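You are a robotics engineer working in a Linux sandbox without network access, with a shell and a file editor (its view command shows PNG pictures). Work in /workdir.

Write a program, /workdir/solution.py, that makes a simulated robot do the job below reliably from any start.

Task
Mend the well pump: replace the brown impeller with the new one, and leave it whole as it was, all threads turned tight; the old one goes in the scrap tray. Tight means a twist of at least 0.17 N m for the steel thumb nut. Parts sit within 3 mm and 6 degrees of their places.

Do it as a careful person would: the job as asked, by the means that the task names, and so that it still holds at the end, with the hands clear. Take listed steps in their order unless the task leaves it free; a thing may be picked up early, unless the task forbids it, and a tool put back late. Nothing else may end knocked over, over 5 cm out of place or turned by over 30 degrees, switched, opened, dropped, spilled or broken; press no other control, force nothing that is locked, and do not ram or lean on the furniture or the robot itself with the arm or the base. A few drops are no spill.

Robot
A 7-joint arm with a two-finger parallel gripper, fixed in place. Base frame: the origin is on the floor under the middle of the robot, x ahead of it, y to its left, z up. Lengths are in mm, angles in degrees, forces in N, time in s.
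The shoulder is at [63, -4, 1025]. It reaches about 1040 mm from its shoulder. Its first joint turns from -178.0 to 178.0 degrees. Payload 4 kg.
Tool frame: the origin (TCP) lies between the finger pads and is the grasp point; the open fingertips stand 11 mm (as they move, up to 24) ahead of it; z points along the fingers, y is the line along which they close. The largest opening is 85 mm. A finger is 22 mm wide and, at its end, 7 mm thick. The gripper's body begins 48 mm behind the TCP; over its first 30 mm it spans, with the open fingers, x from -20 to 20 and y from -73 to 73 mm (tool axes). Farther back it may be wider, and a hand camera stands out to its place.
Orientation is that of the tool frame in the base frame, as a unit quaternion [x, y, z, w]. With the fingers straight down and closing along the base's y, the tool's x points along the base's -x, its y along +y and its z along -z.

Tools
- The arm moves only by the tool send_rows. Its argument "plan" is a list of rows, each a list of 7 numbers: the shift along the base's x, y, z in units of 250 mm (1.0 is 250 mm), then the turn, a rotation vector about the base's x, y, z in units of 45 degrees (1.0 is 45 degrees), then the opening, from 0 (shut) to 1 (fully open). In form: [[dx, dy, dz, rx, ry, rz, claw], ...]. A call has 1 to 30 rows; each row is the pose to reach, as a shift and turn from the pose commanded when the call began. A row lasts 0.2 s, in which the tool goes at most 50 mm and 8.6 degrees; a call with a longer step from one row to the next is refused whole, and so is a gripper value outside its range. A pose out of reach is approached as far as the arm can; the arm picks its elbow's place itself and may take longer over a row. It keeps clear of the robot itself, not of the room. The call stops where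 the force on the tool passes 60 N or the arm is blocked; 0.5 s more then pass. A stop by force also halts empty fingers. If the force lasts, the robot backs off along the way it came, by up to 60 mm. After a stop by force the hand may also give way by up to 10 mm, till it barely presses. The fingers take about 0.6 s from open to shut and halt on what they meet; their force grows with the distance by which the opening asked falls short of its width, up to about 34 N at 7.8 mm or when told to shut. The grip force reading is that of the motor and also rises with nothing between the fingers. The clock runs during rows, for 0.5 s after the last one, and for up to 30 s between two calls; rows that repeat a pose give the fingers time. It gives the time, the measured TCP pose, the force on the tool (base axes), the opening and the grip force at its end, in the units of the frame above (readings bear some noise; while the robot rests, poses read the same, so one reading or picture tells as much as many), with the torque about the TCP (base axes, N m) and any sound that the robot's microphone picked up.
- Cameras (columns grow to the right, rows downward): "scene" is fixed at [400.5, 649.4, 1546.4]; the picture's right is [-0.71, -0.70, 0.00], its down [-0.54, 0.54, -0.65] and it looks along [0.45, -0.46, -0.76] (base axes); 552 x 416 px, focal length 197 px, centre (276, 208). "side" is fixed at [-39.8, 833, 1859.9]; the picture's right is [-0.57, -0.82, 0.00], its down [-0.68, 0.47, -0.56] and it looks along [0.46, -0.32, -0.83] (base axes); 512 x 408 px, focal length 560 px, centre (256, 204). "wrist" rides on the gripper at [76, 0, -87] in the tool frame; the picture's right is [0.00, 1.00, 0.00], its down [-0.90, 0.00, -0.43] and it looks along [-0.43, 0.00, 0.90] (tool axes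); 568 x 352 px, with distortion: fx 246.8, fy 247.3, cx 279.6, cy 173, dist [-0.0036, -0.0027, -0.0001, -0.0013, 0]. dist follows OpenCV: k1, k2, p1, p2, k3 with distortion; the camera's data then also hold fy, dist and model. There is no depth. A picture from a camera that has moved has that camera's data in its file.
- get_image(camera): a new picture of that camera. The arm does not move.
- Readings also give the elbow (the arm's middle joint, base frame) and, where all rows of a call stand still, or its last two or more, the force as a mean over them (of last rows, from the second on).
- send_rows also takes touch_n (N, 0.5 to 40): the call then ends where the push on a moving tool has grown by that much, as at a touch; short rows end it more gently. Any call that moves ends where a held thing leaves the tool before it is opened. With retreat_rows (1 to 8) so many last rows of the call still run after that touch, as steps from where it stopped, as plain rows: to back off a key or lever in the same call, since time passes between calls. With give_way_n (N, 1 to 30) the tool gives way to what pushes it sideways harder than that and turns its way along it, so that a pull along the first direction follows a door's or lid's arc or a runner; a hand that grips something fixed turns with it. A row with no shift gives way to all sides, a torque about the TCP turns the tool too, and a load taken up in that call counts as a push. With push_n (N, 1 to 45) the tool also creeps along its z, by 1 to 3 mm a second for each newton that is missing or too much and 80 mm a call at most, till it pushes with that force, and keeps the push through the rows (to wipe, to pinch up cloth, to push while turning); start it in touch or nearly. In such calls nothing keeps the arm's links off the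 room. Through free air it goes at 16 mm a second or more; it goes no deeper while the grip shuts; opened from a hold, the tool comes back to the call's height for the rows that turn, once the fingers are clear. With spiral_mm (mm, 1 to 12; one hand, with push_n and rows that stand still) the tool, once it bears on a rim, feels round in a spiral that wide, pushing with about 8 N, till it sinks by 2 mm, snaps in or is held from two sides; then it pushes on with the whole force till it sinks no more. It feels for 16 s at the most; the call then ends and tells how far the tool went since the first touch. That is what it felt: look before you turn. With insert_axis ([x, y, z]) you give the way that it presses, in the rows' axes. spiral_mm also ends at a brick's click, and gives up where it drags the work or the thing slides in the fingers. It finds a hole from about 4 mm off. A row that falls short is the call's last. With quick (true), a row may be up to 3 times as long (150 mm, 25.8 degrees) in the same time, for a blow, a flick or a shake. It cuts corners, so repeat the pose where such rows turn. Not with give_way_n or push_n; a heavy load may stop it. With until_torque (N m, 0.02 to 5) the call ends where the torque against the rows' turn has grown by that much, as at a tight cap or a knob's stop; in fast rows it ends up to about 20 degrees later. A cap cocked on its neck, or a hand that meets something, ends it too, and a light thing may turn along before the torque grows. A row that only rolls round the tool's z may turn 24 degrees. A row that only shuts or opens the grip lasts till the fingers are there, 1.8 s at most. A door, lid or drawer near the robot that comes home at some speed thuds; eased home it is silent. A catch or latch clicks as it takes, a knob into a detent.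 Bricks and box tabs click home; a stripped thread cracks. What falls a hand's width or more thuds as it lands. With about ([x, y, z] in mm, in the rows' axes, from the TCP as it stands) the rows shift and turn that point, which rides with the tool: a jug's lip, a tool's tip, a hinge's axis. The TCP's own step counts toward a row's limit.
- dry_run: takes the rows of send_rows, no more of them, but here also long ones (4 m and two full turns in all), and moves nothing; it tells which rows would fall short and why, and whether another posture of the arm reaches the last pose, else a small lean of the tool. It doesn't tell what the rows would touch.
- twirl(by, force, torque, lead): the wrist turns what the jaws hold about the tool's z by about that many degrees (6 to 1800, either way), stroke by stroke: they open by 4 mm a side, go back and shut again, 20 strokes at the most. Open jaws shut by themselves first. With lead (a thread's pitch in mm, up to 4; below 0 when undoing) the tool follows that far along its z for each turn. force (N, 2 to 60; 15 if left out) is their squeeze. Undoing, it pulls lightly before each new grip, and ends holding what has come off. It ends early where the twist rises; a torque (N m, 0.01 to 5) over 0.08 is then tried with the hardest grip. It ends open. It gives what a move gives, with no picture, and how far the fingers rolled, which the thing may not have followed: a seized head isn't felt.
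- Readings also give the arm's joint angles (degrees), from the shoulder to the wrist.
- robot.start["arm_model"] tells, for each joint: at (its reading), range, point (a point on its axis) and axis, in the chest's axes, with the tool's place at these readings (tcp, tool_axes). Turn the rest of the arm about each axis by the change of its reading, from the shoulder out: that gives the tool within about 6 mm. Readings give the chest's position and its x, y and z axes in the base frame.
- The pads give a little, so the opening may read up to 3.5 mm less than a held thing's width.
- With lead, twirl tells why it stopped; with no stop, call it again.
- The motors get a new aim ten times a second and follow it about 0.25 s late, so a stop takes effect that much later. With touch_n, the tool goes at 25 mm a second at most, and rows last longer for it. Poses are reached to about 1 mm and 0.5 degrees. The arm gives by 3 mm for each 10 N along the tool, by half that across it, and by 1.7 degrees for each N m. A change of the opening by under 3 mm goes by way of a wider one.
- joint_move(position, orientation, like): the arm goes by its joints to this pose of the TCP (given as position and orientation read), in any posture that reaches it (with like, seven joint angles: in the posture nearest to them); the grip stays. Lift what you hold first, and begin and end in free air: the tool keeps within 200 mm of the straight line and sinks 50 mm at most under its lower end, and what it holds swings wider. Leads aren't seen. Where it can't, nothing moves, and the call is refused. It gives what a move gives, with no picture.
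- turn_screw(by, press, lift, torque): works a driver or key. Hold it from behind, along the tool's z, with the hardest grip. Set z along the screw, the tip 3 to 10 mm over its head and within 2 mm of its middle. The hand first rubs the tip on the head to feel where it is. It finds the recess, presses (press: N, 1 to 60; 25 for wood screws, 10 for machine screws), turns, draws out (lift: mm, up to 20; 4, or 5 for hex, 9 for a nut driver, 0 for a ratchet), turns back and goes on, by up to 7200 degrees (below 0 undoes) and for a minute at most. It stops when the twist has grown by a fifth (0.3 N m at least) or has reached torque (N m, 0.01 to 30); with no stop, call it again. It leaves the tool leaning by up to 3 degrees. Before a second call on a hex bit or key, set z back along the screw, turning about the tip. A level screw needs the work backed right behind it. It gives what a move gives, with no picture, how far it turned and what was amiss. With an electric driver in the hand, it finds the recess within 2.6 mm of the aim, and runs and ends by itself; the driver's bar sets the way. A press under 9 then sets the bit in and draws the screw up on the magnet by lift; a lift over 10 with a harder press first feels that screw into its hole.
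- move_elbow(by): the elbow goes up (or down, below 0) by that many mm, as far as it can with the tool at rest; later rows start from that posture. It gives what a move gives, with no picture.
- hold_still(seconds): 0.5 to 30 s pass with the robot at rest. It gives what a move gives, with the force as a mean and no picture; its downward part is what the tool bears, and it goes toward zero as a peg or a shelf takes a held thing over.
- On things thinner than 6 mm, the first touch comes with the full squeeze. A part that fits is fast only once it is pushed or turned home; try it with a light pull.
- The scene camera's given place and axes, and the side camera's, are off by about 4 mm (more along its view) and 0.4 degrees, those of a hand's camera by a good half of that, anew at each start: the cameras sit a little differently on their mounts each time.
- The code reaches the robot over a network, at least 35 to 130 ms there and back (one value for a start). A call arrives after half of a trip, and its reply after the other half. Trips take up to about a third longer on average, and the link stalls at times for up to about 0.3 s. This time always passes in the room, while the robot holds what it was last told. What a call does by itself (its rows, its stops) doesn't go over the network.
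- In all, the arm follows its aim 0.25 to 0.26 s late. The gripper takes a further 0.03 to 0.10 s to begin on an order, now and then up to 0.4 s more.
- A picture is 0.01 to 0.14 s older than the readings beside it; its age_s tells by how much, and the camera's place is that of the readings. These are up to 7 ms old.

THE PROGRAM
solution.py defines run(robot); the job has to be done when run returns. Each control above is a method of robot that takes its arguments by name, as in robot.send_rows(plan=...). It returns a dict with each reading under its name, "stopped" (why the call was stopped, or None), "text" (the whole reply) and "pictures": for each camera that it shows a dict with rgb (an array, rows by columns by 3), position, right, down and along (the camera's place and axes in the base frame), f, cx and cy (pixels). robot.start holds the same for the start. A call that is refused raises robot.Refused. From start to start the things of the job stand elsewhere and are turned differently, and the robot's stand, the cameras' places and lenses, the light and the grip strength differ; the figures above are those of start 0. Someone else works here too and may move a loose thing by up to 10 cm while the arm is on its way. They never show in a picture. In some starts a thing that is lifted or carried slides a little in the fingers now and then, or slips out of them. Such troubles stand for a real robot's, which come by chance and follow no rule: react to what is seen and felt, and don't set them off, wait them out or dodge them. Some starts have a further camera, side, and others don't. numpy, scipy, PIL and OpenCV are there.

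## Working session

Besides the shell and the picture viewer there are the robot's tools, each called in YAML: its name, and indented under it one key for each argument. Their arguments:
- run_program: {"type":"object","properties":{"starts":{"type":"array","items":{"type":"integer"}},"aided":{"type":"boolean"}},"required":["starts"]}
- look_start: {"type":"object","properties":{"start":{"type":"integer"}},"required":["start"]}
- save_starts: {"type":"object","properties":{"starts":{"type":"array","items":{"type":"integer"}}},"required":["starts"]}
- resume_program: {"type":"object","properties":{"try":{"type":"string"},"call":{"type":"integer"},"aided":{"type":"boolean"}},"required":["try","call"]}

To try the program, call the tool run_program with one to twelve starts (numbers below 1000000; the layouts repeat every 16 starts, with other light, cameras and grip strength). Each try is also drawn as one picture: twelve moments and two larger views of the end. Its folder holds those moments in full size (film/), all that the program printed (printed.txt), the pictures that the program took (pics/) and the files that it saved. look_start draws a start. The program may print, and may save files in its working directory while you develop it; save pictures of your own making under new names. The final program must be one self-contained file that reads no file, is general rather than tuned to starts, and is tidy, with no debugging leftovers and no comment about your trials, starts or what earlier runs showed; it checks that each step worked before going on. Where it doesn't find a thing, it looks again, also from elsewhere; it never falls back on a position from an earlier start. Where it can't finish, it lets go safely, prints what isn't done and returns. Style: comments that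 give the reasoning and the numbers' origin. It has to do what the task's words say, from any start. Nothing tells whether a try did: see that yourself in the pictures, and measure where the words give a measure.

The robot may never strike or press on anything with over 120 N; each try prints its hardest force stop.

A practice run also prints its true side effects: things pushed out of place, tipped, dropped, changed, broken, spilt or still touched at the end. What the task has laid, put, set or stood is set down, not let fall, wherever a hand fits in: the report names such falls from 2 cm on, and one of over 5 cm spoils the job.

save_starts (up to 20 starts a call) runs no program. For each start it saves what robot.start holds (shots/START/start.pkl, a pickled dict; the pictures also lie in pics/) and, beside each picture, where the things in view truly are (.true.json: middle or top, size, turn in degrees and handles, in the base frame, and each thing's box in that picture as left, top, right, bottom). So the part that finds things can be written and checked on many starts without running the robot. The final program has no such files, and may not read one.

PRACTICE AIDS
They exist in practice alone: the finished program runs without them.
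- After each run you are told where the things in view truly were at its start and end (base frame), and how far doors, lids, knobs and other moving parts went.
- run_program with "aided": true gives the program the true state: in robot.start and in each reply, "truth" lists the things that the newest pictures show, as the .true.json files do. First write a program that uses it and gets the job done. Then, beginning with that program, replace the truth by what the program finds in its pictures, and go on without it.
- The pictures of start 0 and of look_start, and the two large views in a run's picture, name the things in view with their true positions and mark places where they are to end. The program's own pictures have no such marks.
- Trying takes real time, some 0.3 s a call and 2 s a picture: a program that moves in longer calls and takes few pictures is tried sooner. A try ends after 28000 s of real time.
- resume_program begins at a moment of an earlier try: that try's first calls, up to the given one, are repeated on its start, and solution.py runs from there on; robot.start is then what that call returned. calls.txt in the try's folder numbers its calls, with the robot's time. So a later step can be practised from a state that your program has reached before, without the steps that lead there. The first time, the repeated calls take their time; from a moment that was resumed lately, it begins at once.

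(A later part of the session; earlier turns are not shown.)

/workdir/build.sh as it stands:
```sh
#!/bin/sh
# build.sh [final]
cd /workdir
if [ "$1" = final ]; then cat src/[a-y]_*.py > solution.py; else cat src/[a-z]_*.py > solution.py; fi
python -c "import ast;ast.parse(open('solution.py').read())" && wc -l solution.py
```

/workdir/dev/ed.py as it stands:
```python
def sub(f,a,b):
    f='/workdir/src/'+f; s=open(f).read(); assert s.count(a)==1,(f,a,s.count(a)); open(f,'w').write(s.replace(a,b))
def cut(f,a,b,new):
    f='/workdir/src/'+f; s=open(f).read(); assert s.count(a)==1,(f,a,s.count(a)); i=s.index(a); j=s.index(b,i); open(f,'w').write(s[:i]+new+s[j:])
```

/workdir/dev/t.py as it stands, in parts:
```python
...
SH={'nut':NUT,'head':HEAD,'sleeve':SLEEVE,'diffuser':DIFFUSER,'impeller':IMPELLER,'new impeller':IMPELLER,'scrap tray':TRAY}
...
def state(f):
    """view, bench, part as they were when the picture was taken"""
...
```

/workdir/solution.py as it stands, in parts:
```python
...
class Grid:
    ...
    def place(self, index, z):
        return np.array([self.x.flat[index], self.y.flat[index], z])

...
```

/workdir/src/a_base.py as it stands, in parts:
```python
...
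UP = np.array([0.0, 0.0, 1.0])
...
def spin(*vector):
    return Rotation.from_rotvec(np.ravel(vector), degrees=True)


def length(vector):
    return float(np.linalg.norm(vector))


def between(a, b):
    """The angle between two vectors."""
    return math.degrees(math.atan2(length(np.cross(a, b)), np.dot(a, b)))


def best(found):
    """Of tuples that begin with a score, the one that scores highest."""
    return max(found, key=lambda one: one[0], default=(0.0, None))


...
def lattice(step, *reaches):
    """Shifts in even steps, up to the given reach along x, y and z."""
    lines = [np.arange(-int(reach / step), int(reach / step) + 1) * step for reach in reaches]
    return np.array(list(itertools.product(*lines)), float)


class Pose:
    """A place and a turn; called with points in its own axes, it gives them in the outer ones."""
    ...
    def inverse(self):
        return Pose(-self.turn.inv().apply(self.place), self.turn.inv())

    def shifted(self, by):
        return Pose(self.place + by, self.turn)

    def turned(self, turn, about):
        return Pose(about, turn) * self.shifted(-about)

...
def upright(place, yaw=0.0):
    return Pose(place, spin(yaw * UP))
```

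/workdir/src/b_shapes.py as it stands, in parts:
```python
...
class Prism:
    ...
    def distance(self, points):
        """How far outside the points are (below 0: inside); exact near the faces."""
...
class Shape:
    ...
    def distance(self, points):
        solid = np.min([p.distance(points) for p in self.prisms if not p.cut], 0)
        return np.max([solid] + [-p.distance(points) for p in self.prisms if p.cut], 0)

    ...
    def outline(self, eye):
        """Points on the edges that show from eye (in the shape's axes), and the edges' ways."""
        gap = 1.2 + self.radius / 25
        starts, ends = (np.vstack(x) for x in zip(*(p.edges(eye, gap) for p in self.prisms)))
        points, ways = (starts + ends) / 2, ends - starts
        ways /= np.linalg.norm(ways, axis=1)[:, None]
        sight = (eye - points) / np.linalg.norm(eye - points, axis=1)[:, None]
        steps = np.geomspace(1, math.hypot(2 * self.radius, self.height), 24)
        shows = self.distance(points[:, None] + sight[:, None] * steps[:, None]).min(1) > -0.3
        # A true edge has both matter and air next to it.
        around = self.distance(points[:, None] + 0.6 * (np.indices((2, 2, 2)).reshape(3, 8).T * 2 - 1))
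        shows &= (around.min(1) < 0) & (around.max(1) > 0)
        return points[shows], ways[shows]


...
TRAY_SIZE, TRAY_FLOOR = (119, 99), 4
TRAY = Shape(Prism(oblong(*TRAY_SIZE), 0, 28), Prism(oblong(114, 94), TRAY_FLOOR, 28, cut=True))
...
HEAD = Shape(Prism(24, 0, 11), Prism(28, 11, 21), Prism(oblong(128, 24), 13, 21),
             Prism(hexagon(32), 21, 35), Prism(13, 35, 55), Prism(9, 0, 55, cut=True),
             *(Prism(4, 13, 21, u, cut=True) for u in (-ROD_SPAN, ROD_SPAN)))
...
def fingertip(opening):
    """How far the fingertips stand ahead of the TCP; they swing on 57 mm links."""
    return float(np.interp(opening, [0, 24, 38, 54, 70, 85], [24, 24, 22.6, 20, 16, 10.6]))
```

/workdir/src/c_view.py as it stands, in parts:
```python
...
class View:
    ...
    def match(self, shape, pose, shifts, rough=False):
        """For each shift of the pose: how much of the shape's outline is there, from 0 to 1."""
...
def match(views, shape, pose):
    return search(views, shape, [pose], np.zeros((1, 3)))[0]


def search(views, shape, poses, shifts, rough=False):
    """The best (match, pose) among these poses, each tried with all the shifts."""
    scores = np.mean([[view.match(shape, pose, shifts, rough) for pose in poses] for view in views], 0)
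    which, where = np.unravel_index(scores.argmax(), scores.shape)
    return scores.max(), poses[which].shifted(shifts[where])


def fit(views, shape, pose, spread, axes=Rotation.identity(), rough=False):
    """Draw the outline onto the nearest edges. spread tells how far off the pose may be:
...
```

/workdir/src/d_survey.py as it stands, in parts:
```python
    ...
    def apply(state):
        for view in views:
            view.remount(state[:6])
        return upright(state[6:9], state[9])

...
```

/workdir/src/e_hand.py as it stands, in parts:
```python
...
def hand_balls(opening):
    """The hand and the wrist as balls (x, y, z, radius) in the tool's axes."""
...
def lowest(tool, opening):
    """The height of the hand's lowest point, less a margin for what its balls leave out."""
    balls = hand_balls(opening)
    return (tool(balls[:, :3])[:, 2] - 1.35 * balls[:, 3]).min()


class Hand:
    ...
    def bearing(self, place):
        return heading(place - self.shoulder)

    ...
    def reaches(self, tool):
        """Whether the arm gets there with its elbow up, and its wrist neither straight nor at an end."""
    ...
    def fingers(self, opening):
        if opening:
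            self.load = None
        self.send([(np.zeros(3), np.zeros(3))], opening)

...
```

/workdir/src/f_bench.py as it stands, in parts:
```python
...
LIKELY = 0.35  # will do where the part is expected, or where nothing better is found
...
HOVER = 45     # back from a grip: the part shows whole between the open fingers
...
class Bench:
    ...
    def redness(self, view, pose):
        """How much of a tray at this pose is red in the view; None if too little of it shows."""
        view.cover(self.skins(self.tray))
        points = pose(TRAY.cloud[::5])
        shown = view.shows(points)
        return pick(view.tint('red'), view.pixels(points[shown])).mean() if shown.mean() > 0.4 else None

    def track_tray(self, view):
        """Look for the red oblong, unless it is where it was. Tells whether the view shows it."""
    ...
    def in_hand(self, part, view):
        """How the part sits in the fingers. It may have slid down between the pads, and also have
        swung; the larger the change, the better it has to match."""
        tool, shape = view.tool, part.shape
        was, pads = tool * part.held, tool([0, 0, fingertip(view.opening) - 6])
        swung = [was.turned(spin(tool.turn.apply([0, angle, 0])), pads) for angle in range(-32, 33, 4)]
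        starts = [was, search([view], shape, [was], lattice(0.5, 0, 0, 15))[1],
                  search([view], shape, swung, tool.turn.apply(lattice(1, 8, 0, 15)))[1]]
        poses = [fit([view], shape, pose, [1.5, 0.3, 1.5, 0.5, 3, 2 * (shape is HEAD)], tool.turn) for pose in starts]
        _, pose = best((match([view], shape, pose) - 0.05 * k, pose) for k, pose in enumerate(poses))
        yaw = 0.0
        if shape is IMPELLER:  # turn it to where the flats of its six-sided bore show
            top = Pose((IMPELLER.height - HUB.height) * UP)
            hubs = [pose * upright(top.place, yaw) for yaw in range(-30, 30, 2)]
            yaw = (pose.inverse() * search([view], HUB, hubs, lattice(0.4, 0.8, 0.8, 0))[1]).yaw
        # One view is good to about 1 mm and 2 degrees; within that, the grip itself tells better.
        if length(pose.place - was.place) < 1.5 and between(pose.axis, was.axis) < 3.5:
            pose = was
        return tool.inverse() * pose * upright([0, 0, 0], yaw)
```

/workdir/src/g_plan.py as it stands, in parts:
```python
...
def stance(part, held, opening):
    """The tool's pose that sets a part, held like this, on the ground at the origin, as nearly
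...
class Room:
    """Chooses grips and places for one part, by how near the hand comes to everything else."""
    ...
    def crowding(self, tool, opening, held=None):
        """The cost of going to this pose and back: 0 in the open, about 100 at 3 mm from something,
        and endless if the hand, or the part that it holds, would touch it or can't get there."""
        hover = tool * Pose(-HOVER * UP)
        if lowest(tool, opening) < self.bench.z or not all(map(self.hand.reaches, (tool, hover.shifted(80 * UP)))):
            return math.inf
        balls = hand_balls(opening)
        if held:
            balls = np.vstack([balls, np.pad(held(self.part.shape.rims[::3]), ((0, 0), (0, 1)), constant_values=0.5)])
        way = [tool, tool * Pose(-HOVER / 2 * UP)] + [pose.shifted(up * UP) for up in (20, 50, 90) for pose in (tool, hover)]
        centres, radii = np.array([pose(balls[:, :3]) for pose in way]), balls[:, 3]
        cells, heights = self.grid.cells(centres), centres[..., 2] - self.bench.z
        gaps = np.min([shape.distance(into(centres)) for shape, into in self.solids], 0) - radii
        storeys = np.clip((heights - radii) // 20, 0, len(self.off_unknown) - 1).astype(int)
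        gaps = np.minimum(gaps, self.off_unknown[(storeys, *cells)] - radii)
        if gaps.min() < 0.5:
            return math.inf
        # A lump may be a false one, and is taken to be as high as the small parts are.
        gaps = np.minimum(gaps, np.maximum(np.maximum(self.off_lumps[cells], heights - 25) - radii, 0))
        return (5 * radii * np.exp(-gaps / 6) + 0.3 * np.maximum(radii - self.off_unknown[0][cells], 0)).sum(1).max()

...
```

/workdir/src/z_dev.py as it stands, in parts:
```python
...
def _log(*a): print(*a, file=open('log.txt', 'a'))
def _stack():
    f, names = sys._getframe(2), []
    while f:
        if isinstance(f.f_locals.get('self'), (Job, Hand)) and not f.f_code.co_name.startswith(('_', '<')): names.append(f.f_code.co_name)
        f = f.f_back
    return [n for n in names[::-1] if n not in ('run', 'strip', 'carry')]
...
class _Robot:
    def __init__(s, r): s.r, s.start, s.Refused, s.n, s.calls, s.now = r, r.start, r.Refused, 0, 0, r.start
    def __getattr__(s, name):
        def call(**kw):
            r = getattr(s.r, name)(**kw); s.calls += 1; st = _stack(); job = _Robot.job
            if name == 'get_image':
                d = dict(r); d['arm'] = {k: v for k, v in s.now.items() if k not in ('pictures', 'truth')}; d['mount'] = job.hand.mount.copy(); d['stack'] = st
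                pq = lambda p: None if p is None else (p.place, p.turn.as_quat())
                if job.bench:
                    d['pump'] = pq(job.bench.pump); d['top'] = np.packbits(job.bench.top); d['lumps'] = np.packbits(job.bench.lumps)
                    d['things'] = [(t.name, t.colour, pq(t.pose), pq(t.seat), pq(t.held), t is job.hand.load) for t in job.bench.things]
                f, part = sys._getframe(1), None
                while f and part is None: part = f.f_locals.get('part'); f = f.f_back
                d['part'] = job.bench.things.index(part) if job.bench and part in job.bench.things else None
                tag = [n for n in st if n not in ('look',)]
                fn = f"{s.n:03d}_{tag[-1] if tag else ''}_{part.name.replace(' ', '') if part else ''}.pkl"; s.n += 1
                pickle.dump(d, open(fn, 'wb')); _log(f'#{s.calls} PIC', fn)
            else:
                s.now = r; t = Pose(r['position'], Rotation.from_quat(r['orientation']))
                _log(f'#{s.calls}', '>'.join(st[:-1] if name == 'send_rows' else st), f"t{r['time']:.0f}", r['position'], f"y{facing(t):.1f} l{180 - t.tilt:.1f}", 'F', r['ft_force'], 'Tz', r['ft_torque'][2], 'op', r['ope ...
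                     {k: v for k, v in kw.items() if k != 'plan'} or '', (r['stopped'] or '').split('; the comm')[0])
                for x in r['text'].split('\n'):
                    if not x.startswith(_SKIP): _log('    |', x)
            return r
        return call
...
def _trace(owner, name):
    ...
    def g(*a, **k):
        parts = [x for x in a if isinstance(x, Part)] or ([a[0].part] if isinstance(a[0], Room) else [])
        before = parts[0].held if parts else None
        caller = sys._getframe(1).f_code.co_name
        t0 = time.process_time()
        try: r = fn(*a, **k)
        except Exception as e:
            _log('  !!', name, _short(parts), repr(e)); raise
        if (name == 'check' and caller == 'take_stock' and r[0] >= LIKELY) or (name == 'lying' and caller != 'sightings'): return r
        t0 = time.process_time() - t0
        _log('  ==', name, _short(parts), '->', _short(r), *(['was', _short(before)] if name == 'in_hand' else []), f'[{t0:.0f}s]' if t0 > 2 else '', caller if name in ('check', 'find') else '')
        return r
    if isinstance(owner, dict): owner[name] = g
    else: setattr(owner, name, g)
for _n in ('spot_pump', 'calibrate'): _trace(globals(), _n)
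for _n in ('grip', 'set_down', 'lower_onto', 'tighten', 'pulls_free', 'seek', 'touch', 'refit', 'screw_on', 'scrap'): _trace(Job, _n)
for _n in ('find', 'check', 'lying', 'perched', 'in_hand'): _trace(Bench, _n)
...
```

View /tmp/m.png

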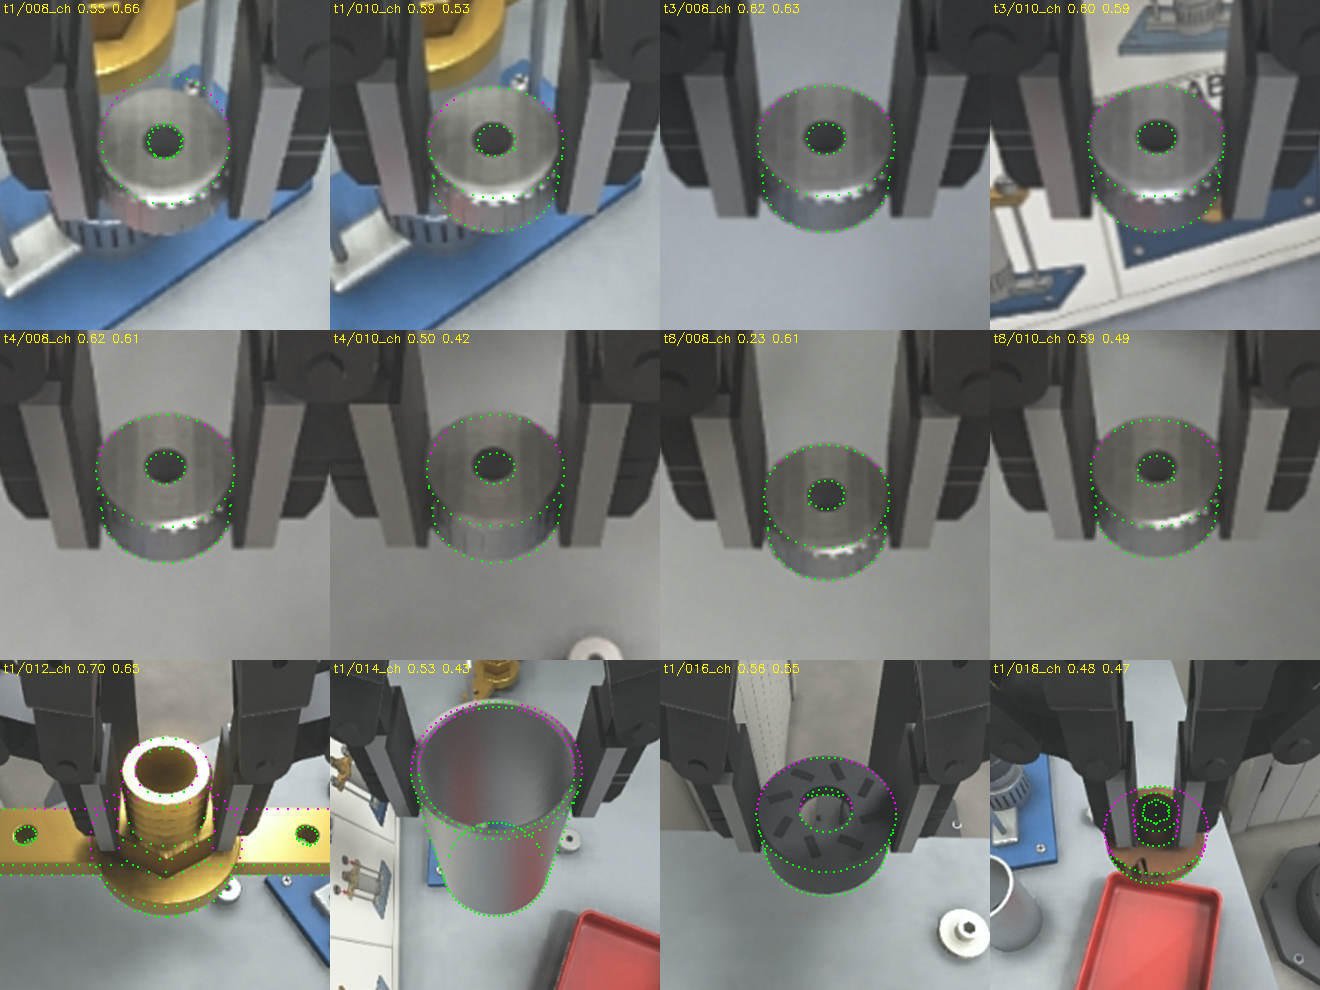

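```bash
cd /workdir && python - <<'E'
exec(open('/workdir/dev/ed.py').read())
cut('b_shapes.py','        steps = np.geomspace','        # A true edge','''        shows, ray = np.ones(len(points), bool), points + sight
        for _ in range(16):  # toward the eye, each step as long as there is surely air
            air = self.distance(ray)
            shows &= air > -0.3
            ray += sight * np.maximum(air, 1.8)[:, None]
''')
cut('f_bench.py','''        """How the part sits in the fingers.''','        yaw = 0.0','''        """How the part sits in the fingers: as it was gripped, or slid down between the pads, or,
        if neither matches, swung about them too."""
        tool, shape = view.tool, part.shape
        was = tool * part.held

        def fitted(poses, shifts, handicap):
            pose = fit([view], shape, search([view], shape, poses, shifts)[1],
                       [1.5, 0.3, 1.5, 0.5, 3, 2 * (shape is HEAD)], tool.turn)
            return match([view], shape, pose) - handicap, pose

        found = [fitted([was], np.zeros((1, 3)), 0), fitted([was], lattice(0.5, 0, 0, 15), 0.05)]
        if best(found)[0] < LIKELY + 0.05:
            pads = tool([0, 0, fingertip(view.opening) - 6])
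            swung = [was.turned(spin(tool.turn.apply([0, angle, 0])), pads) for angle in range(-28, 29, 4)]
            found.append(fitted(swung, tool.turn.apply(lattice(1, 5, 0, 15)), 0.15))
        _, pose = best(found)
''')
cut('g_plan.py','        balls = hand_balls(opening)\n        if held:','        cells, heights','''        balls = hand_balls(opening)
        if held:  # the points of its rims, lifted off the ground on which it is to stand
            rims = tool.inverse()((tool * held)(self.part.shape.rims[::3]) + 8 * UP)
            balls = np.vstack([balls, np.c_[rims, np.full(len(rims), 0.5)]])
        way = [tool, tool * Pose(-HOVER / 2 * UP)] + [pose.shifted(up * UP) for up in (20, 50, 90) for pose in (tool, hover)]
        centres, radii = np.array([pose(balls[:, :3]) for pose in way]), balls[:, 3]
''')
E
cat > /tmp/t25.py <<'E'
exec(open('/workdir/dev/t.py').read())
# in-hand: true pose kept? and recovered when the belief is wrong?
import collections; R=collections.defaultdict(list); rng=np.random.default_rng(0)
for f in sorted(glob.glob('runs/012_start*/*check_hold*.pkl'))+sorted(glob.glob('runs/010_start[0124]/*feel_of*.pkl')):
    v,B,p=state(f); was=p.held; t0=time.time(); new=B.in_hand(p,v); t0=time.time()-t0
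    d=length(new.place-was.place); m=match([v],p.shape,fit([v],p.shape,v.tool*new,[1,.3,1,.5,2,1],v.tool.turn))
    if d>0.1: print(f[5:],new.place-was.place,'%.1f %.2f'%(between(new.axis,was.axis),m))
    e=[]
    for dz,a in ((3,0),(7,0),(5,12)):
        p.held=new.turned(spin(0,a*rng.choice([-1,1]),0),18*UP).shifted(-dz*UP); g=B.in_hand(p,v); e+=[length(g.place-new.place),between(g.axis,new.axis)]
    R[p.shape].append([m,t0]+e)
for s,r in R.items():
    r=np.array(r); print([k for k in SH if SH[k] is s][0],len(r),'min m %.2f'%r[:,0].min(),'med',np.median(r,0),'max',r.max(0)[2:])
E
python /tmp/t25.py
```

```text
012_start8/008_check_hold_nut.pkl [ 0.49 -0.12  6.75] 0.9 0.61
010_start2/016_feel_of_newimpeller.pkl [ 1.19  0.21 -0.93] 0.2 0.47
010_start4/028_feel_of_head.pkl [0.19 0.29 7.38] 0.5 0.66
010_start4/029_feel_of_head.pkl [0.16 0.27 7.01] 0.3 0.65
010_start4/030_feel_of_head.pkl [-0.    0.42  6.57] 0.8 0.64
nut 14 min m 0.52 med [0.6  0.03 2.05 2.37 0.9  1.71 1.86 8.22] max [ 2.67  3.03  1.65  2.93  9.61 34.85]
head 10 min m 0.62 med [0.65 0.09 0.56 0.6  0.57 0.6  3.68 8.04] max [ 1.27  1.12  1.27  1.17  6.18 11.87]
sleeve 8 min m 0.45 med [0.51 0.03 0.76 0.12 0.65 0.14 0.64 0.15] max [1.18 0.25 1.18 0.26 1.65 0.27]
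diffuser 8 min m 0.54 med [0.55 0.03 1.34 0.41 0.81 0.64 0.68 2.21] max [3.   2.63 1.14 2.45 4.35 7.21]
impeller 24 min m 0.41 med [0.48 0.1  0.94 0.5  0.88 0.08 2.23 9.14] max [ 1.56  2.18  1.54  0.48  9.96 14.98]
```

```bash
cd /workdir && python - <<'E'
exec(open('/workdir/dev/ed.py').read())
sub('f_bench.py','[1.5, 0.3, 1.5, 0.5, 3, 2 * (shape is HEAD)]','[0.4, 0.3, 3, 0.5, 1, 2 * (shape is HEAD)]')
sub('f_bench.py','''        if length(pose.place - was.place) < 1.5 and''','''        if length(pose.place - was.place) < 2 and''')
E
sed -i 's/if d>0.1:/if d>1.9:/' /tmp/t25.py; python /tmp/t25.py; ./build.sh
```

```text
012_start8/008_check_hold_nut.pkl [ 0.09 -0.09  7.14] 0.2 0.61
010_start1/023_feel_of_newimpeller.pkl [ 0.35 -0.01  1.97] 0.0 0.51
010_start4/028_feel_of_head.pkl [0.17 0.29 7.38] 0.4 0.66
010_start4/029_feel_of_head.pkl [0.12 0.26 7.01] 0.2 0.65
010_start4/030_feel_of_head.pkl [-0.05  0.41  6.44] 0.5 0.64
nut 14 min m 0.52 med [ 0.6   0.03  0.45  0.27  0.42  0.28  2.39 11.83] max [ 3.    0.38  0.94  0.39  3.94 12.07]
head 10 min m 0.62 med [0.65 0.09 0.35 0.38 0.5  0.44 0.83 0.53] max [ 1.11  0.72  1.15  0.73  6.   11.52]
sleeve 8 min m 0.45 med [0.51 0.03 0.58 0.13 0.56 0.14 0.62 0.14] max [1.2  0.26 1.21 0.27 1.54 0.27]
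diffuser 8 min m 0.54 med [0.55 0.03 0.56 0.44 0.48 0.26 0.65 0.46] max [3.   1.7  1.43 0.95 2.5  3.86]
impeller 24 min m 0.41 med [0.48 0.1  0.44 0.07 0.44 0.07 2.2  0.25] max [ 0.94  0.3   0.94  0.29  6.45 12.  ]
1748 solution.py
```

```bash
cd /workdir && cat > build.sh <<'E'
#!/bin/sh
# build.sh [final | drop | tumble]
cd /workdir
if [ "$1" = final ]; then cat src/[a-y]_*.py > solution.py; else cat src/[a-z]_*.py > solution.py; echo "_MODE = '$1'; _P = ${2:-0.6}" >> solution.py; fi
python -c "import ast;ast.parse(open('solution.py').read())" && wc -l solution.py
E
python - <<'E'
exec(open('/workdir/dev/ed.py').read())
sub('z_dev.py',"            r = getattr(s.r, name)(**kw); s.calls += 1; st = _stack(); job = _Robot.job\n","""            st = _stack(); job = _Robot.job
            r = (name == 'send_rows' and _MODE and s.inject(job, st, kw)) or getattr(s.r, name)(**kw); s.calls += 1
""")
sub('z_dev.py',"    def __getattr__(s, name):","""    fate, rng = {}, None
    def inject(s, job, st, kw):
        part, hand = job.hand.load, job.hand
        if s.rng is None: s.rng = np.random.default_rng(int(np.asarray(s.start['pictures']['wrist']['rgb']).sum()) + int(100 * _P))
        if not part or part.pose or 'travel' not in st or 'fetch' in st: return
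        key = (id(part), 'lower_onto' in st)
        if key not in s.fate: s.fate[key] = [s.rng.integers(0, 2) if s.rng.random() < _P else -1]
        plan = [list(x) for x in kw['plan']]; wide = min((hand.opening + 14) / 85, 1)
        if _MODE == 'drop':
            if len(plan) < 4: return
            s.fate[key][0] -= 1
            if s.fate[key][0] != -1: return
            k = s.rng.integers(1, len(plan) - 1); plan = plan[:k + 2]
            for row in plan[k:]: row[6] = wide
            s.r.send_rows(plan=plan); s.calls += 1
        else:
            if s.fate[key][0] < 0 or 'set_down' not in st or 'scrap' in st: return
            s.fate[key][0] = -1; angle = s.rng.uniform(45, 95); y = hand.pose.turn.apply([0, 1, 0])
            way = [[0, 0, 0, *(y * angle * t / 45), 0] for t in np.linspace(0, 1, 14)[1:]]
            drop = max(0, hand.pose.place[2] - job.bench.z - 130) / 250
            s.r.send_rows(plan=[[0, 0, -drop * t, *w[3:]] for t, w in zip(np.linspace(0, 1, 14)[1:], way)])
            s.r.send_rows(plan=[[0, 0, 0, 0, 0, 0, 1]] * 3)
            s.r.send_rows(plan=[[0, 0, drop * t, *(-np.array(w[3:6])), 1] for t, w in zip(np.linspace(0, 1, 14)[1:], way)]); s.calls += 3
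        r = dict(s.r.send_rows(plan=[[0, 0, 0, 0, 0, 0, 0]])); r['stopped'] = 'injected'
        _log('  == INJECT', part.name, 'pump-rel', job.bench.pump.inverse()(r['position']))
        return r
    def __getattr__(s, name):""")
sub('z_dev.py',"            else:\n                s.now = r;","""                s.truth = r.get('truth') or []
            else:
                s.now = r;""")
sub('z_dev.py',"        t0 = time.process_time() - t0\n","""        t0 = time.process_time() - t0
        if name == 'seek':
            part = parts[0]; mid = part.pose(part.shape.middle)
            T = [t for t in getattr(a[0].robot, 'truth', []) if 'centre' in t and part.name.split()[-1] in t['name']]
            t = min(T, key=lambda t: length(t['centre'] - mid)) if T else None
            _log('  == SEEK', part.name, 'pump-rel', a[0].bench.pump.inverse()(mid), f'tilt {part.pose.tilt:.0f}', t and ('err', t['centre'] - mid, 'true tilt', t['tilt'])); return r
""")
E
cat > dev/ev.sh <<'E'
#!/bin/sh
# ev.sh run [pattern]: the eventful lines of a log
awk '/^#/{n=$1} /^  (==|!!)|thud|left the|Traceback|Error/{print n, $0}' /workdir/runs/$1/log.txt | grep -vE "${2:-pulls_free|spot_pump|calibrate|genexpr|parking|in_hand|True|touch|check .*(confirm|refit)}" | sed 's/  */ /g; s/array//; s/\.[0-9][0-9]* *\]/]/g' | cut -c1-${3:-150}
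E
chmod +x dev/ev.sh; ./build.sh
```

```text
1782 solution.py
```

run_program:
  starts: [1,3,4,8]
  aided: true

```text
start 1: the program ran to its end; ended at 429 s after 169 calls; force stops 0; side effects: none; picture: runs/013_start1/film.png
truly, at the start (base frame, mm): impeller middle [471.0, 368.0, 729.0], turned 75.0 degrees; steel sleeve middle [513.0, 498.0, 803.0], turned -45.0 degrees; brass pump head middle [513.0, 498.0, 859.0], turned -45.0 degrees; steel thumb nut middle [476.0, 535.0, 860.0], turned -45.0 degrees; steel thumb nut middle [550.0, 462.0, 860.0], turned -45.0 degrees; scrap tray top [297.0, 550.0, 724.0], turned 112.0 degrees
truly, at the end (base frame, mm): impeller middle [471.0, 368.0, 729.0], turned 75.0 degrees; black diffuser middle [513.0, 498.0, 821.0], turned -45.0 degrees; steel sleeve middle [512.0, 498.0, 803.0], turned -45.0 degrees; brass pump head middle [653.0, 440.0, 743.0], turned -141.0 degrees; steel thumb nut middle [586.0, 355.0, 727.0], turned 95.0 degrees; steel thumb nut middle [417.0, 463.0, 727.0], turned -156.0 degrees; brown impeller middle [513.0, 498.0, 822.0], turned -45.0 degrees; scrap tray top [297.0, 550.0, 724.0], turned 112.0 degrees
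The head is neither in the fingers nor in its place; looking for it.
Stopped: the arm is held up.
Not done: scrap the brown impeller, fit the new impeller, close the pump, tighten the nuts, check the scrap tray.

start 3: the program ran to its end; ended at 439 s after 201 calls; force stops 0; side effects: none; picture: runs/013_start3/film.png
truly, at the start (base frame, mm): impeller middle [464.0, 454.0, 729.0], turned -151.0 degrees; steel sleeve middle [371.0, 428.0, 803.0], turned -45.0 degrees; brass pump head middle [371.0, 428.0, 859.0], turned -45.0 degrees; steel thumb nut middle [335.0, 464.0, 860.0], turned -45.0 degrees; steel thumb nut middle [408.0, 391.0, 860.0], turned -45.0 degrees; scrap tray top [227.0, 559.0, 724.0], turned 55.0 degrees; scrap tray middle [227.0, 559.0, 734.0], turned 55.0 degrees
truly, at the end (base frame, mm): black diffuser middle [372.0, 428.0, 785.0], turned -45.0 degrees; impeller middle [371.0, 428.0, 804.0], turned -45.0 degrees; black diffuser middle [372.0, 429.0, 803.0], turned -45.0 degrees; impeller middle [464.0, 454.0, 729.0], turned -151.0 degrees; black diffuser middle [288.0, 367.0, 729.0], turned 45.0 degrees; steel sleeve middle [504.0, 249.0, 759.0], turned -76.0 degrees; brass pump head middle [539.0, 344.0, 747.0], turned -69.0 degrees; steel thumb nut middle [383.0, 547.0, 727.0], turned 180.0 degrees; steel thumb nut middle [468.0, 308.0, 727.0], turned 169.0 degrees; brown impeller middle [335.0, 320.0, 729.0], turned -26.0 degrees; scrap tray top [227.0, 559.0, 724.0], turned 55.0 degrees; scrap tray middle [227.0, 559.0, 734.0], turned 55.0 degrees; pump leaflet middle [461.0, 711.0, 853.0], turned -57.0 degrees
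Stopped: the brown impeller could not be laid in the tray.
Not done: scrap the brown impeller, fit the new impeller, close the pump, tighten the nuts, check the scrap tray.

start 4: the program ran to its end; ended at 446 s after 201 calls; force stops 0; side effects: none; picture: runs/013_start4/film.png
truly, at the start (base frame, mm): impeller middle [169.0, 480.0, 729.0], turned -48.0 degrees; steel sleeve middle [442.0, 428.0, 803.0], turned -45.0 degrees; brass pump head middle [442.0, 428.0, 859.0], turned -45.0 degrees; steel thumb nut middle [405.0, 464.0, 860.0], turned -45.0 degrees; steel thumb nut middle [479.0, 391.0, 860.0], turned -45.0 degrees; scrap tray top [317.0, 546.0, 724.0], turned -89.0 degrees
truly, at the end (base frame, mm): black diffuser middle [443.0, 428.0, 785.0], turned -44.0 degrees; impeller middle [442.0, 428.0, 804.0], turned -45.0 degrees; black diffuser middle [443.0, 428.0, 803.0], turned -44.0 degrees; impeller middle [169.0, 480.0, 729.0], turned -48.0 degrees; black diffuser middle [358.0, 368.0, 729.0], turned 35.0 degrees; steel sleeve middle [562.0, 452.0, 759.0], turned -64.0 degrees; brass pump head middle [587.0, 271.0, 748.0], turned -78.0 degrees; steel thumb nut middle [575.0, 342.0, 728.0], turned 64.0 degrees; steel thumb nut middle [527.0, 307.0, 727.0], turned 173.0 degrees; brown impeller middle [419.0, 319.0, 729.0], turned -34.0 degrees; scrap tray top [317.0, 546.0, 724.0], turned -89.0 degrees; scrap tray middle [317.0, 546.0, 734.0], turned -89.0 degrees; pump leaflet middle [575.0, 688.0, 853.0], turned -28.0 degrees
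Stopped: the brown impeller could not be laid in the tray.
Not done: scrap the brown impeller, fit the new impeller, close the pump, tighten the nuts, check the scrap tray.

start 8: the program ran to its end; ended at 441 s after 202 calls; force stops 0; side effects: none; picture: runs/013_start8/film.png
truly, at the start (base frame, mm): impeller middle [399.0, 433.0, 729.0], turned 165.0 degrees; steel sleeve middle [477.0, 463.0, 803.0], turned -45.0 degrees; brass pump head middle [477.0, 463.0, 859.0], turned -45.0 degrees; steel thumb nut middle [441.0, 500.0, 860.0], turned -45.0 degrees; steel thumb nut middle [514.0, 426.0, 860.0], turned -45.0 degrees; scrap tray top [319.0, 555.0, 724.0], turned 56.0 degrees; scrap tray middle [319.0, 555.0, 734.0], turned 56.0 degrees
truly, at the end (base frame, mm): black diffuser middle [479.0, 464.0, 803.0], turned -46.0 degrees; impeller middle [399.0, 433.0, 729.0], turned 165.0 degrees; black diffuser middle [418.0, 342.0, 729.0], turned -2.0 degrees; steel sleeve middle [499.0, 321.0, 759.0], turned -39.0 degrees; brass pump head middle [611.0, 390.0, 747.0], turned -70.0 degrees; steel thumb nut middle [610.0, 307.0, 727.0], turned 150.0 degrees; steel thumb nut middle [562.0, 343.0, 727.0], turned 175.0 degrees; brown impeller middle [634.0, 247.0, 729.0], turned -52.0 degrees; scrap tray top [319.0, 555.0, 724.0], turned 56.0 degrees; pump leaflet middle [714.0, 670.0, 853.0], turned -57.0 degrees
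Stopped: the brown impeller could not be laid in the tray.
Not done: scrap the brown impeller, fit the new impeller, close the pump, tighten the nuts, check the scrap tray.
```

```bash
cd /workdir && python - <<'E'
exec(open('/workdir/dev/t.py').read())
for k in (3,4):
    g=sorted(glob.glob(f'runs/013_start{k}/*hold_impeller.pkl'))[0]
    v,B,p=state(g); print(B.redness(v,B.tray.pose), B.track_tray(v))
    R=Room(B,p); c,tool=stance(p,p.held,p.gripped); print(c,tool.place)
    pl=B.tray.pose(TRAY_FLOOR*UP); t=upright(pl,B.hand.bearing(pl)+270)*tool
    print(R.crowding(t,30),R.crowding(t,30,p.held), lowest(t,30)-B.z,B.hand.reaches(t))
    b=hand_balls(30); print(np.sort(TRAY.distance(B.tray.pose.inverse()(t(b[:,:3])))-b[:,3])[:5])
E
dev/ev.sh 013_start1; tail -12 runs/013_start1/log.txt | cut -c1-220
```

```text
0.9188111 True
7.82235755300744e-17 [ 0.14  0.   33.3 ]
inf inf 12.575051985044183 True
[-3.22 -3.22 -3.18 -3.18  0.07]
0.95984936 True
4.975287277057465e-17 [-0.13  0.   34.5 ]
inf inf 13.790049122364849 True
[-4.41 -4.41 -4.39 -4.39 -1.12]
#146 #146 park>travel>fly>move t362 [620.2, 395.4, 931] y-190.1 l0.3 F [-0.5, 0.2, -0] Tz -0.03 op 0.0 stopped in row 8: the held thing left the tool
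#146 | heard: thud
#154 == lying (head) -> (0.00, P([342.66 566.98 720. ] yaw 126.2 tilt 0.0)) [11s] 
#159 == lying (head) -> (0.49, P([670.26 420.51 754] yaw -143.8 tilt 114.0)) [12s] 
#167 !! seek (head) Failed('the arm is held up')
#163 seek>sightings>close_views>travel>fly>move t418 [685.3, 132.1, 930.8] y-76.4 l0.1 F [-0.6, -0.7, -0.1] Tz -0.03 op 84.9  
#164 PIC 018_close_views_head.pkl
#165 seek>sightings>close_views>travel>rise>move t421 [685.3, 132.1, 1028.4] y-76.4 l0.1 F [0.4, 0.4, -0.3] Tz -0.04 op 84.9  
#166 seek>sightings>close_views>travel>fly>move t425 [677.2, 168.4, 1033.9] y-195.1 l1.8 F [-0.9, 1.7, -0.1] Tz 0.02 op 84.9  stopped in row 17: the arm was blocked
    | stops so far: 1
#167 seek>sightings>close_views>travel>fly>move t427 [678.2, 172.5, 1038.6] y-241.7 l4.4 F [0.3, 0.8, 0.5] Tz 0.01 op 84.9  stopped in row 8: the arm was blocked (hand on something outside)
    | stops so far: 2
  !! seek (head) Failed('the arm is held up')
#168 withdraw>fingers t428 [677.3, 175.2, 1036.5] y-241.8 l4.5 F [-0.9, 1.4, 0.7] Tz 0.05 op 84.9  
    | stops so far: 2
#169 withdraw>rise>move t429 [677.2, 175.4, 1036.9] y-241.8 l4.5 F [0.1, 2.2, 0.7] Tz 0.02 op 84.9  
    | stops so far: 2
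```

```bash
cd /workdir && wc -l src/* && cat src/a_base.py src/b_shapes.py
```

```text
  113 src/a_base.py
  120 src/b_shapes.py
  243 src/c_view.py
   41 src/d_survey.py
  170 src/e_hand.py
  279 src/f_bench.py
  141 src/g_plan.py
  571 src/h_job.py
  103 src/z_dev.py
 1781 total
"""Mend the well pump: strip it down to the brown impeller, scrap that, fit the new one, build it up.

Lengths are in mm, angles in degrees, forces in N. The hand camera does all the measuring: it is
calibrated on the pump itself, and parts are then found by fitting their outlines to its pictures.
"""
import itertools
import math

import cv2
import numpy as np
from scipy import ndimage
from scipy.optimize import least_squares
from scipy.spatial.transform import Rotation

UP = np.array([0.0, 0.0, 1.0])


class Failed(Exception):
    """The job can't go on."""


class Lost(Exception):
    """The part that is being worked on has left the fingers, or is not where it was put."""


def wrap(angle, period=360):
    return (angle + period / 2) % period - period / 2


def heading(vector):
    return math.degrees(math.atan2(vector[1], vector[0]))


def level(angle):
    """The level unit vector with this heading."""
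    return np.array([math.cos(math.radians(angle)), math.sin(math.radians(angle)), 0.0])


def spin(*vector):
    return Rotation.from_rotvec(np.ravel(vector), degrees=True)


def length(vector):
    return float(np.linalg.norm(vector))


def between(a, b):
    """The angle between two vectors."""
    return math.degrees(math.atan2(length(np.cross(a, b)), np.dot(a, b)))


def best(found):
    """Of tuples that begin with a score, the one that scores highest."""
    return max(found, key=lambda one: one[0], default=(0.0, None))


def cheapest(options, surcharge):
    """Of (cost, option) pairs, the option that costs least with its surcharge; None if all are
    endless. The surcharge takes time to work out, so hopeless options are spared it."""
    least, chosen = math.inf, None
    for cost, option in sorted(options, key=lambda one: one[0]):
        if cost >= least:
            break
        cost += surcharge(option)
        if cost < least:
            least, chosen = cost, option
    return chosen


def lattice(step, *reaches):
    """Shifts in even steps, up to the given reach along x, y and z."""
    lines = [np.arange(-int(reach / step), int(reach / step) + 1) * step for reach in reaches]
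    return np.array(list(itertools.product(*lines)), float)


class Pose:
    """A place and a turn; called with points in its own axes, it gives them in the outer ones."""

    def __init__(self, place, turn=Rotation.identity()):
        self.place, self.turn = np.array(place, float), turn

    def __call__(self, points):
        return np.asarray(points, float) @ self.turn.as_matrix().T + self.place

    def __mul__(self, inner):
        return Pose(self(inner.place), self.turn * inner.turn)

    def inverse(self):
        return Pose(-self.turn.inv().apply(self.place), self.turn.inv())

    def shifted(self, by):
        return Pose(self.place + by, self.turn)

    def turned(self, turn, about):
        return Pose(about, turn) * self.shifted(-about)

    @property
    def axis(self):
        return self.turn.apply(UP)

    @property
    def yaw(self):
        return heading(self.turn.apply([1, 0, 0]))

    @property
    def tilt(self):
        return between(self.axis, UP)


def upright(place, yaw=0.0):
    return Pose(place, spin(yaw * UP))


# ---------------------------------------------------------------- the shapes of the things

class Prism:
    """An upright prism; its section is a circle (given by a radius) or a convex polygon."""

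    def __init__(self, section, low, high, u=0.0, cut=False):
        self.round = np.isscalar(section)
        self.section = section if self.round else np.array(section, float)
        self.low, self.high, self.middle, self.cut = low, high, np.array([u, 0.0]), cut

    def distance(self, points):
        """How far outside the points are (below 0: inside); exact near the faces."""
        flat = points[..., :2] - self.middle
        if self.round:
            side = np.hypot(flat[..., 0], flat[..., 1]) - self.section
        else:
            run = np.roll(self.section, -1, 0) - self.section
            out = run[:, ::-1] * [1, -1] / np.linalg.norm(run, axis=1)[:, None]
            side = (flat @ out.T - (out * self.section).sum(1)).max(-1)
        ends = np.maximum(self.low - points[..., 2], points[..., 2] - self.high)
        return np.maximum(side, ends - 0.7 * self.cut)  # a cut breaks through the face it ends on

    def edges(self, eye, gap):
        """Short strokes (start, end) along both rims and the upright edges, as seen from eye."""
        if self.round:
            steps = max(16, int(2 * math.pi * self.section / gap))
            angles = np.linspace(0, 2 * math.pi, steps + 1)
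            rim = self.section * np.c_[np.cos(angles), np.sin(angles)]
            to_eye = eye[:2] - self.middle
            aside = math.degrees(math.acos(min(1, self.section / (length(to_eye) + 1e-9))))
            posts = [self.section * level(heading(to_eye) + s * aside)[:2] for s in (-1, 1) if aside]
        else:
            posts = self.section
            rim = np.vstack([np.linspace(a, b, max(4, int(length(b - a) / gap)), endpoint=False)
                             for a, b in zip(posts, np.roll(posts, -1, 0))] + [posts[:1]])
        lines = [np.c_[rim + self.middle, np.full(len(rim), z)] for z in (self.low, self.high)]
        steps = max(2, int((self.high - self.low) / gap / 2))
        lines += [np.linspace([*(p + self.middle), self.low], [*(p + self.middle), self.high], steps)
                  for p in posts]
        return np.vstack([line[:-1] for line in lines]), np.vstack([line[1:] for line in lines])


def hexagon(across_flats):
    """Two of its flats face along x."""
    return [across_flats / math.sqrt(3) * level(30 + 60 * k)[:2] for k in range(6)]


def oblong(long, wide):
    return np.array([[1, -1], [1, 1], [-1, 1], [-1, -1]]) * [long / 2, wide / 2]


class Shape:
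    """Prisms put together or cut out. The origin is the middle of the underside."""

    def __init__(self, *prisms):
        self.prisms = prisms
        self.height = max(p.high for p in prisms if not p.cut)
        self.radius = max(p.section if p.round else length(p.section[0]) for p in prisms)
        line = np.arange(-self.radius, self.radius + 1, 2.5)
        points = np.stack(np.meshgrid(line, line, np.arange(self.height, 0, -3)), -1).reshape(-1, 3)
        self.cloud = points[np.abs(self.distance(points) + 1) < 1.6]  # points all over its skin
        self.rims = np.vstack([p.edges(1e3 * UP, 6)[0] for p in prisms if not p.cut])
        self.middle = self.height / 2 * UP

    def distance(self, points):
        solid = np.min([p.distance(points) for p in self.prisms if not p.cut], 0)
        return np.max([solid] + [-p.distance(points) for p in self.prisms if p.cut], 0)

    def resting(self, turn, place):
        """The pose, turned like this, on level ground with the middle over a place on that ground."""
        return Pose(place - [*turn.apply(self.middle)[:2], turn.apply(self.rims)[:, 2].min()], turn)

    def outline(self, eye):
        """Points on the edges that show from eye (in the shape's axes), and the edges' ways."""
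        gap = 1.2 + self.radius / 25
        starts, ends = (np.vstack(x) for x in zip(*(p.edges(eye, gap) for p in self.prisms)))
        points, ways = (starts + ends) / 2, ends - starts
        ways /= np.linalg.norm(ways, axis=1)[:, None]
        sight = (eye - points) / np.linalg.norm(eye - points, axis=1)[:, None]
        shows, ray = np.ones(len(points), bool), points + sight
        for _ in range(16):  # toward the eye, each step as long as there is surely air
            air = self.distance(ray)
            shows &= air > -0.3
            ray += sight * np.maximum(air, 1.8)[:, None]
        # A true edge has both matter and air next to it.
        around = self.distance(points[:, None] + 0.6 * (np.indices((2, 2, 2)).reshape(3, 8).T * 2 - 1))
        shows &= (around.min(1) < 0) & (around.max(1) > 0)
        return points[shows], ways[shows]


# The sizes are those of this type of pump, measured in close pictures and between the fingers.
ROD_SPAN = 52       # of each tie rod from the pump's axis
ROD_TOP = 143.5     # this and the next heights are over the table
SHAFT_TOP = 120
NUT_SEAT, HEAD_SEAT, SLEEVE_SEAT, DIFFUSER_SEAT, IMPELLER_SEAT = 132, 111, 44, 56, 57
STAGE, STAGES = 18, 3
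PLATE = (170, 90, 10)
TRAY_SIZE, TRAY_FLOOR = (119, 99), 4

TRAY = Shape(Prism(oblong(*TRAY_SIZE), 0, 28), Prism(oblong(114, 94), TRAY_FLOOR, 28, cut=True))
BASE = Shape(Prism(oblong(*PLATE[:2]), 0, PLATE[2]), Prism(30, 0, DIFFUSER_SEAT), Prism(4.6, 0, SHAFT_TOP),
             Prism(oblong(128, 24), 0, 20), *(Prism(3, 0, ROD_TOP, u) for u in (-ROD_SPAN, ROD_SPAN)))
SCREW = Shape(Prism(4.3, 0, 2.4))
SCREWS = [(u, v, PLATE[2]) for u in (-72, 72) for v in (-32, 32)]
NUT = Shape(Prism(7, 0, 4), Prism(11.3, 4, 15), Prism(3.2, 0, 15, cut=True))
SPOUT = Shape(Prism(13, 0, 1), Prism(9, 0, 1, cut=True))
HEAD = Shape(Prism(24, 0, 11), Prism(28, 11, 21), Prism(oblong(128, 24), 13, 21),
             Prism(hexagon(32), 21, 35), Prism(13, 35, 55), Prism(9, 0, 55, cut=True),
             *(Prism(4, 13, 21, u, cut=True) for u in (-ROD_SPAN, ROD_SPAN)))
SLEEVE = Shape(Prism(26.6, 0, 77.8), Prism(24.3, 0, 77.8, cut=True))
DIFFUSER = Shape(Prism(22.7, 0, 17.8), Prism(8.6, 0, 17.8, cut=True), Prism(21, 0, 14.8, cut=True))
IMPELLER = Shape(Prism(19, 0, 8), Prism(8, 8, 18), Prism(hexagon(8.6), 0, 18, cut=True))
HUB = Shape(Prism(8, 0, 10), Prism(hexagon(8.6), 0, 10, cut=True))


def fingertip(opening):
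    """How far the fingertips stand ahead of the TCP; they swing on 57 mm links."""
    return float(np.interp(opening, [0, 24, 38, 54, 70, 85], [24, 24, 22.6, 20, 16, 10.6]))
```

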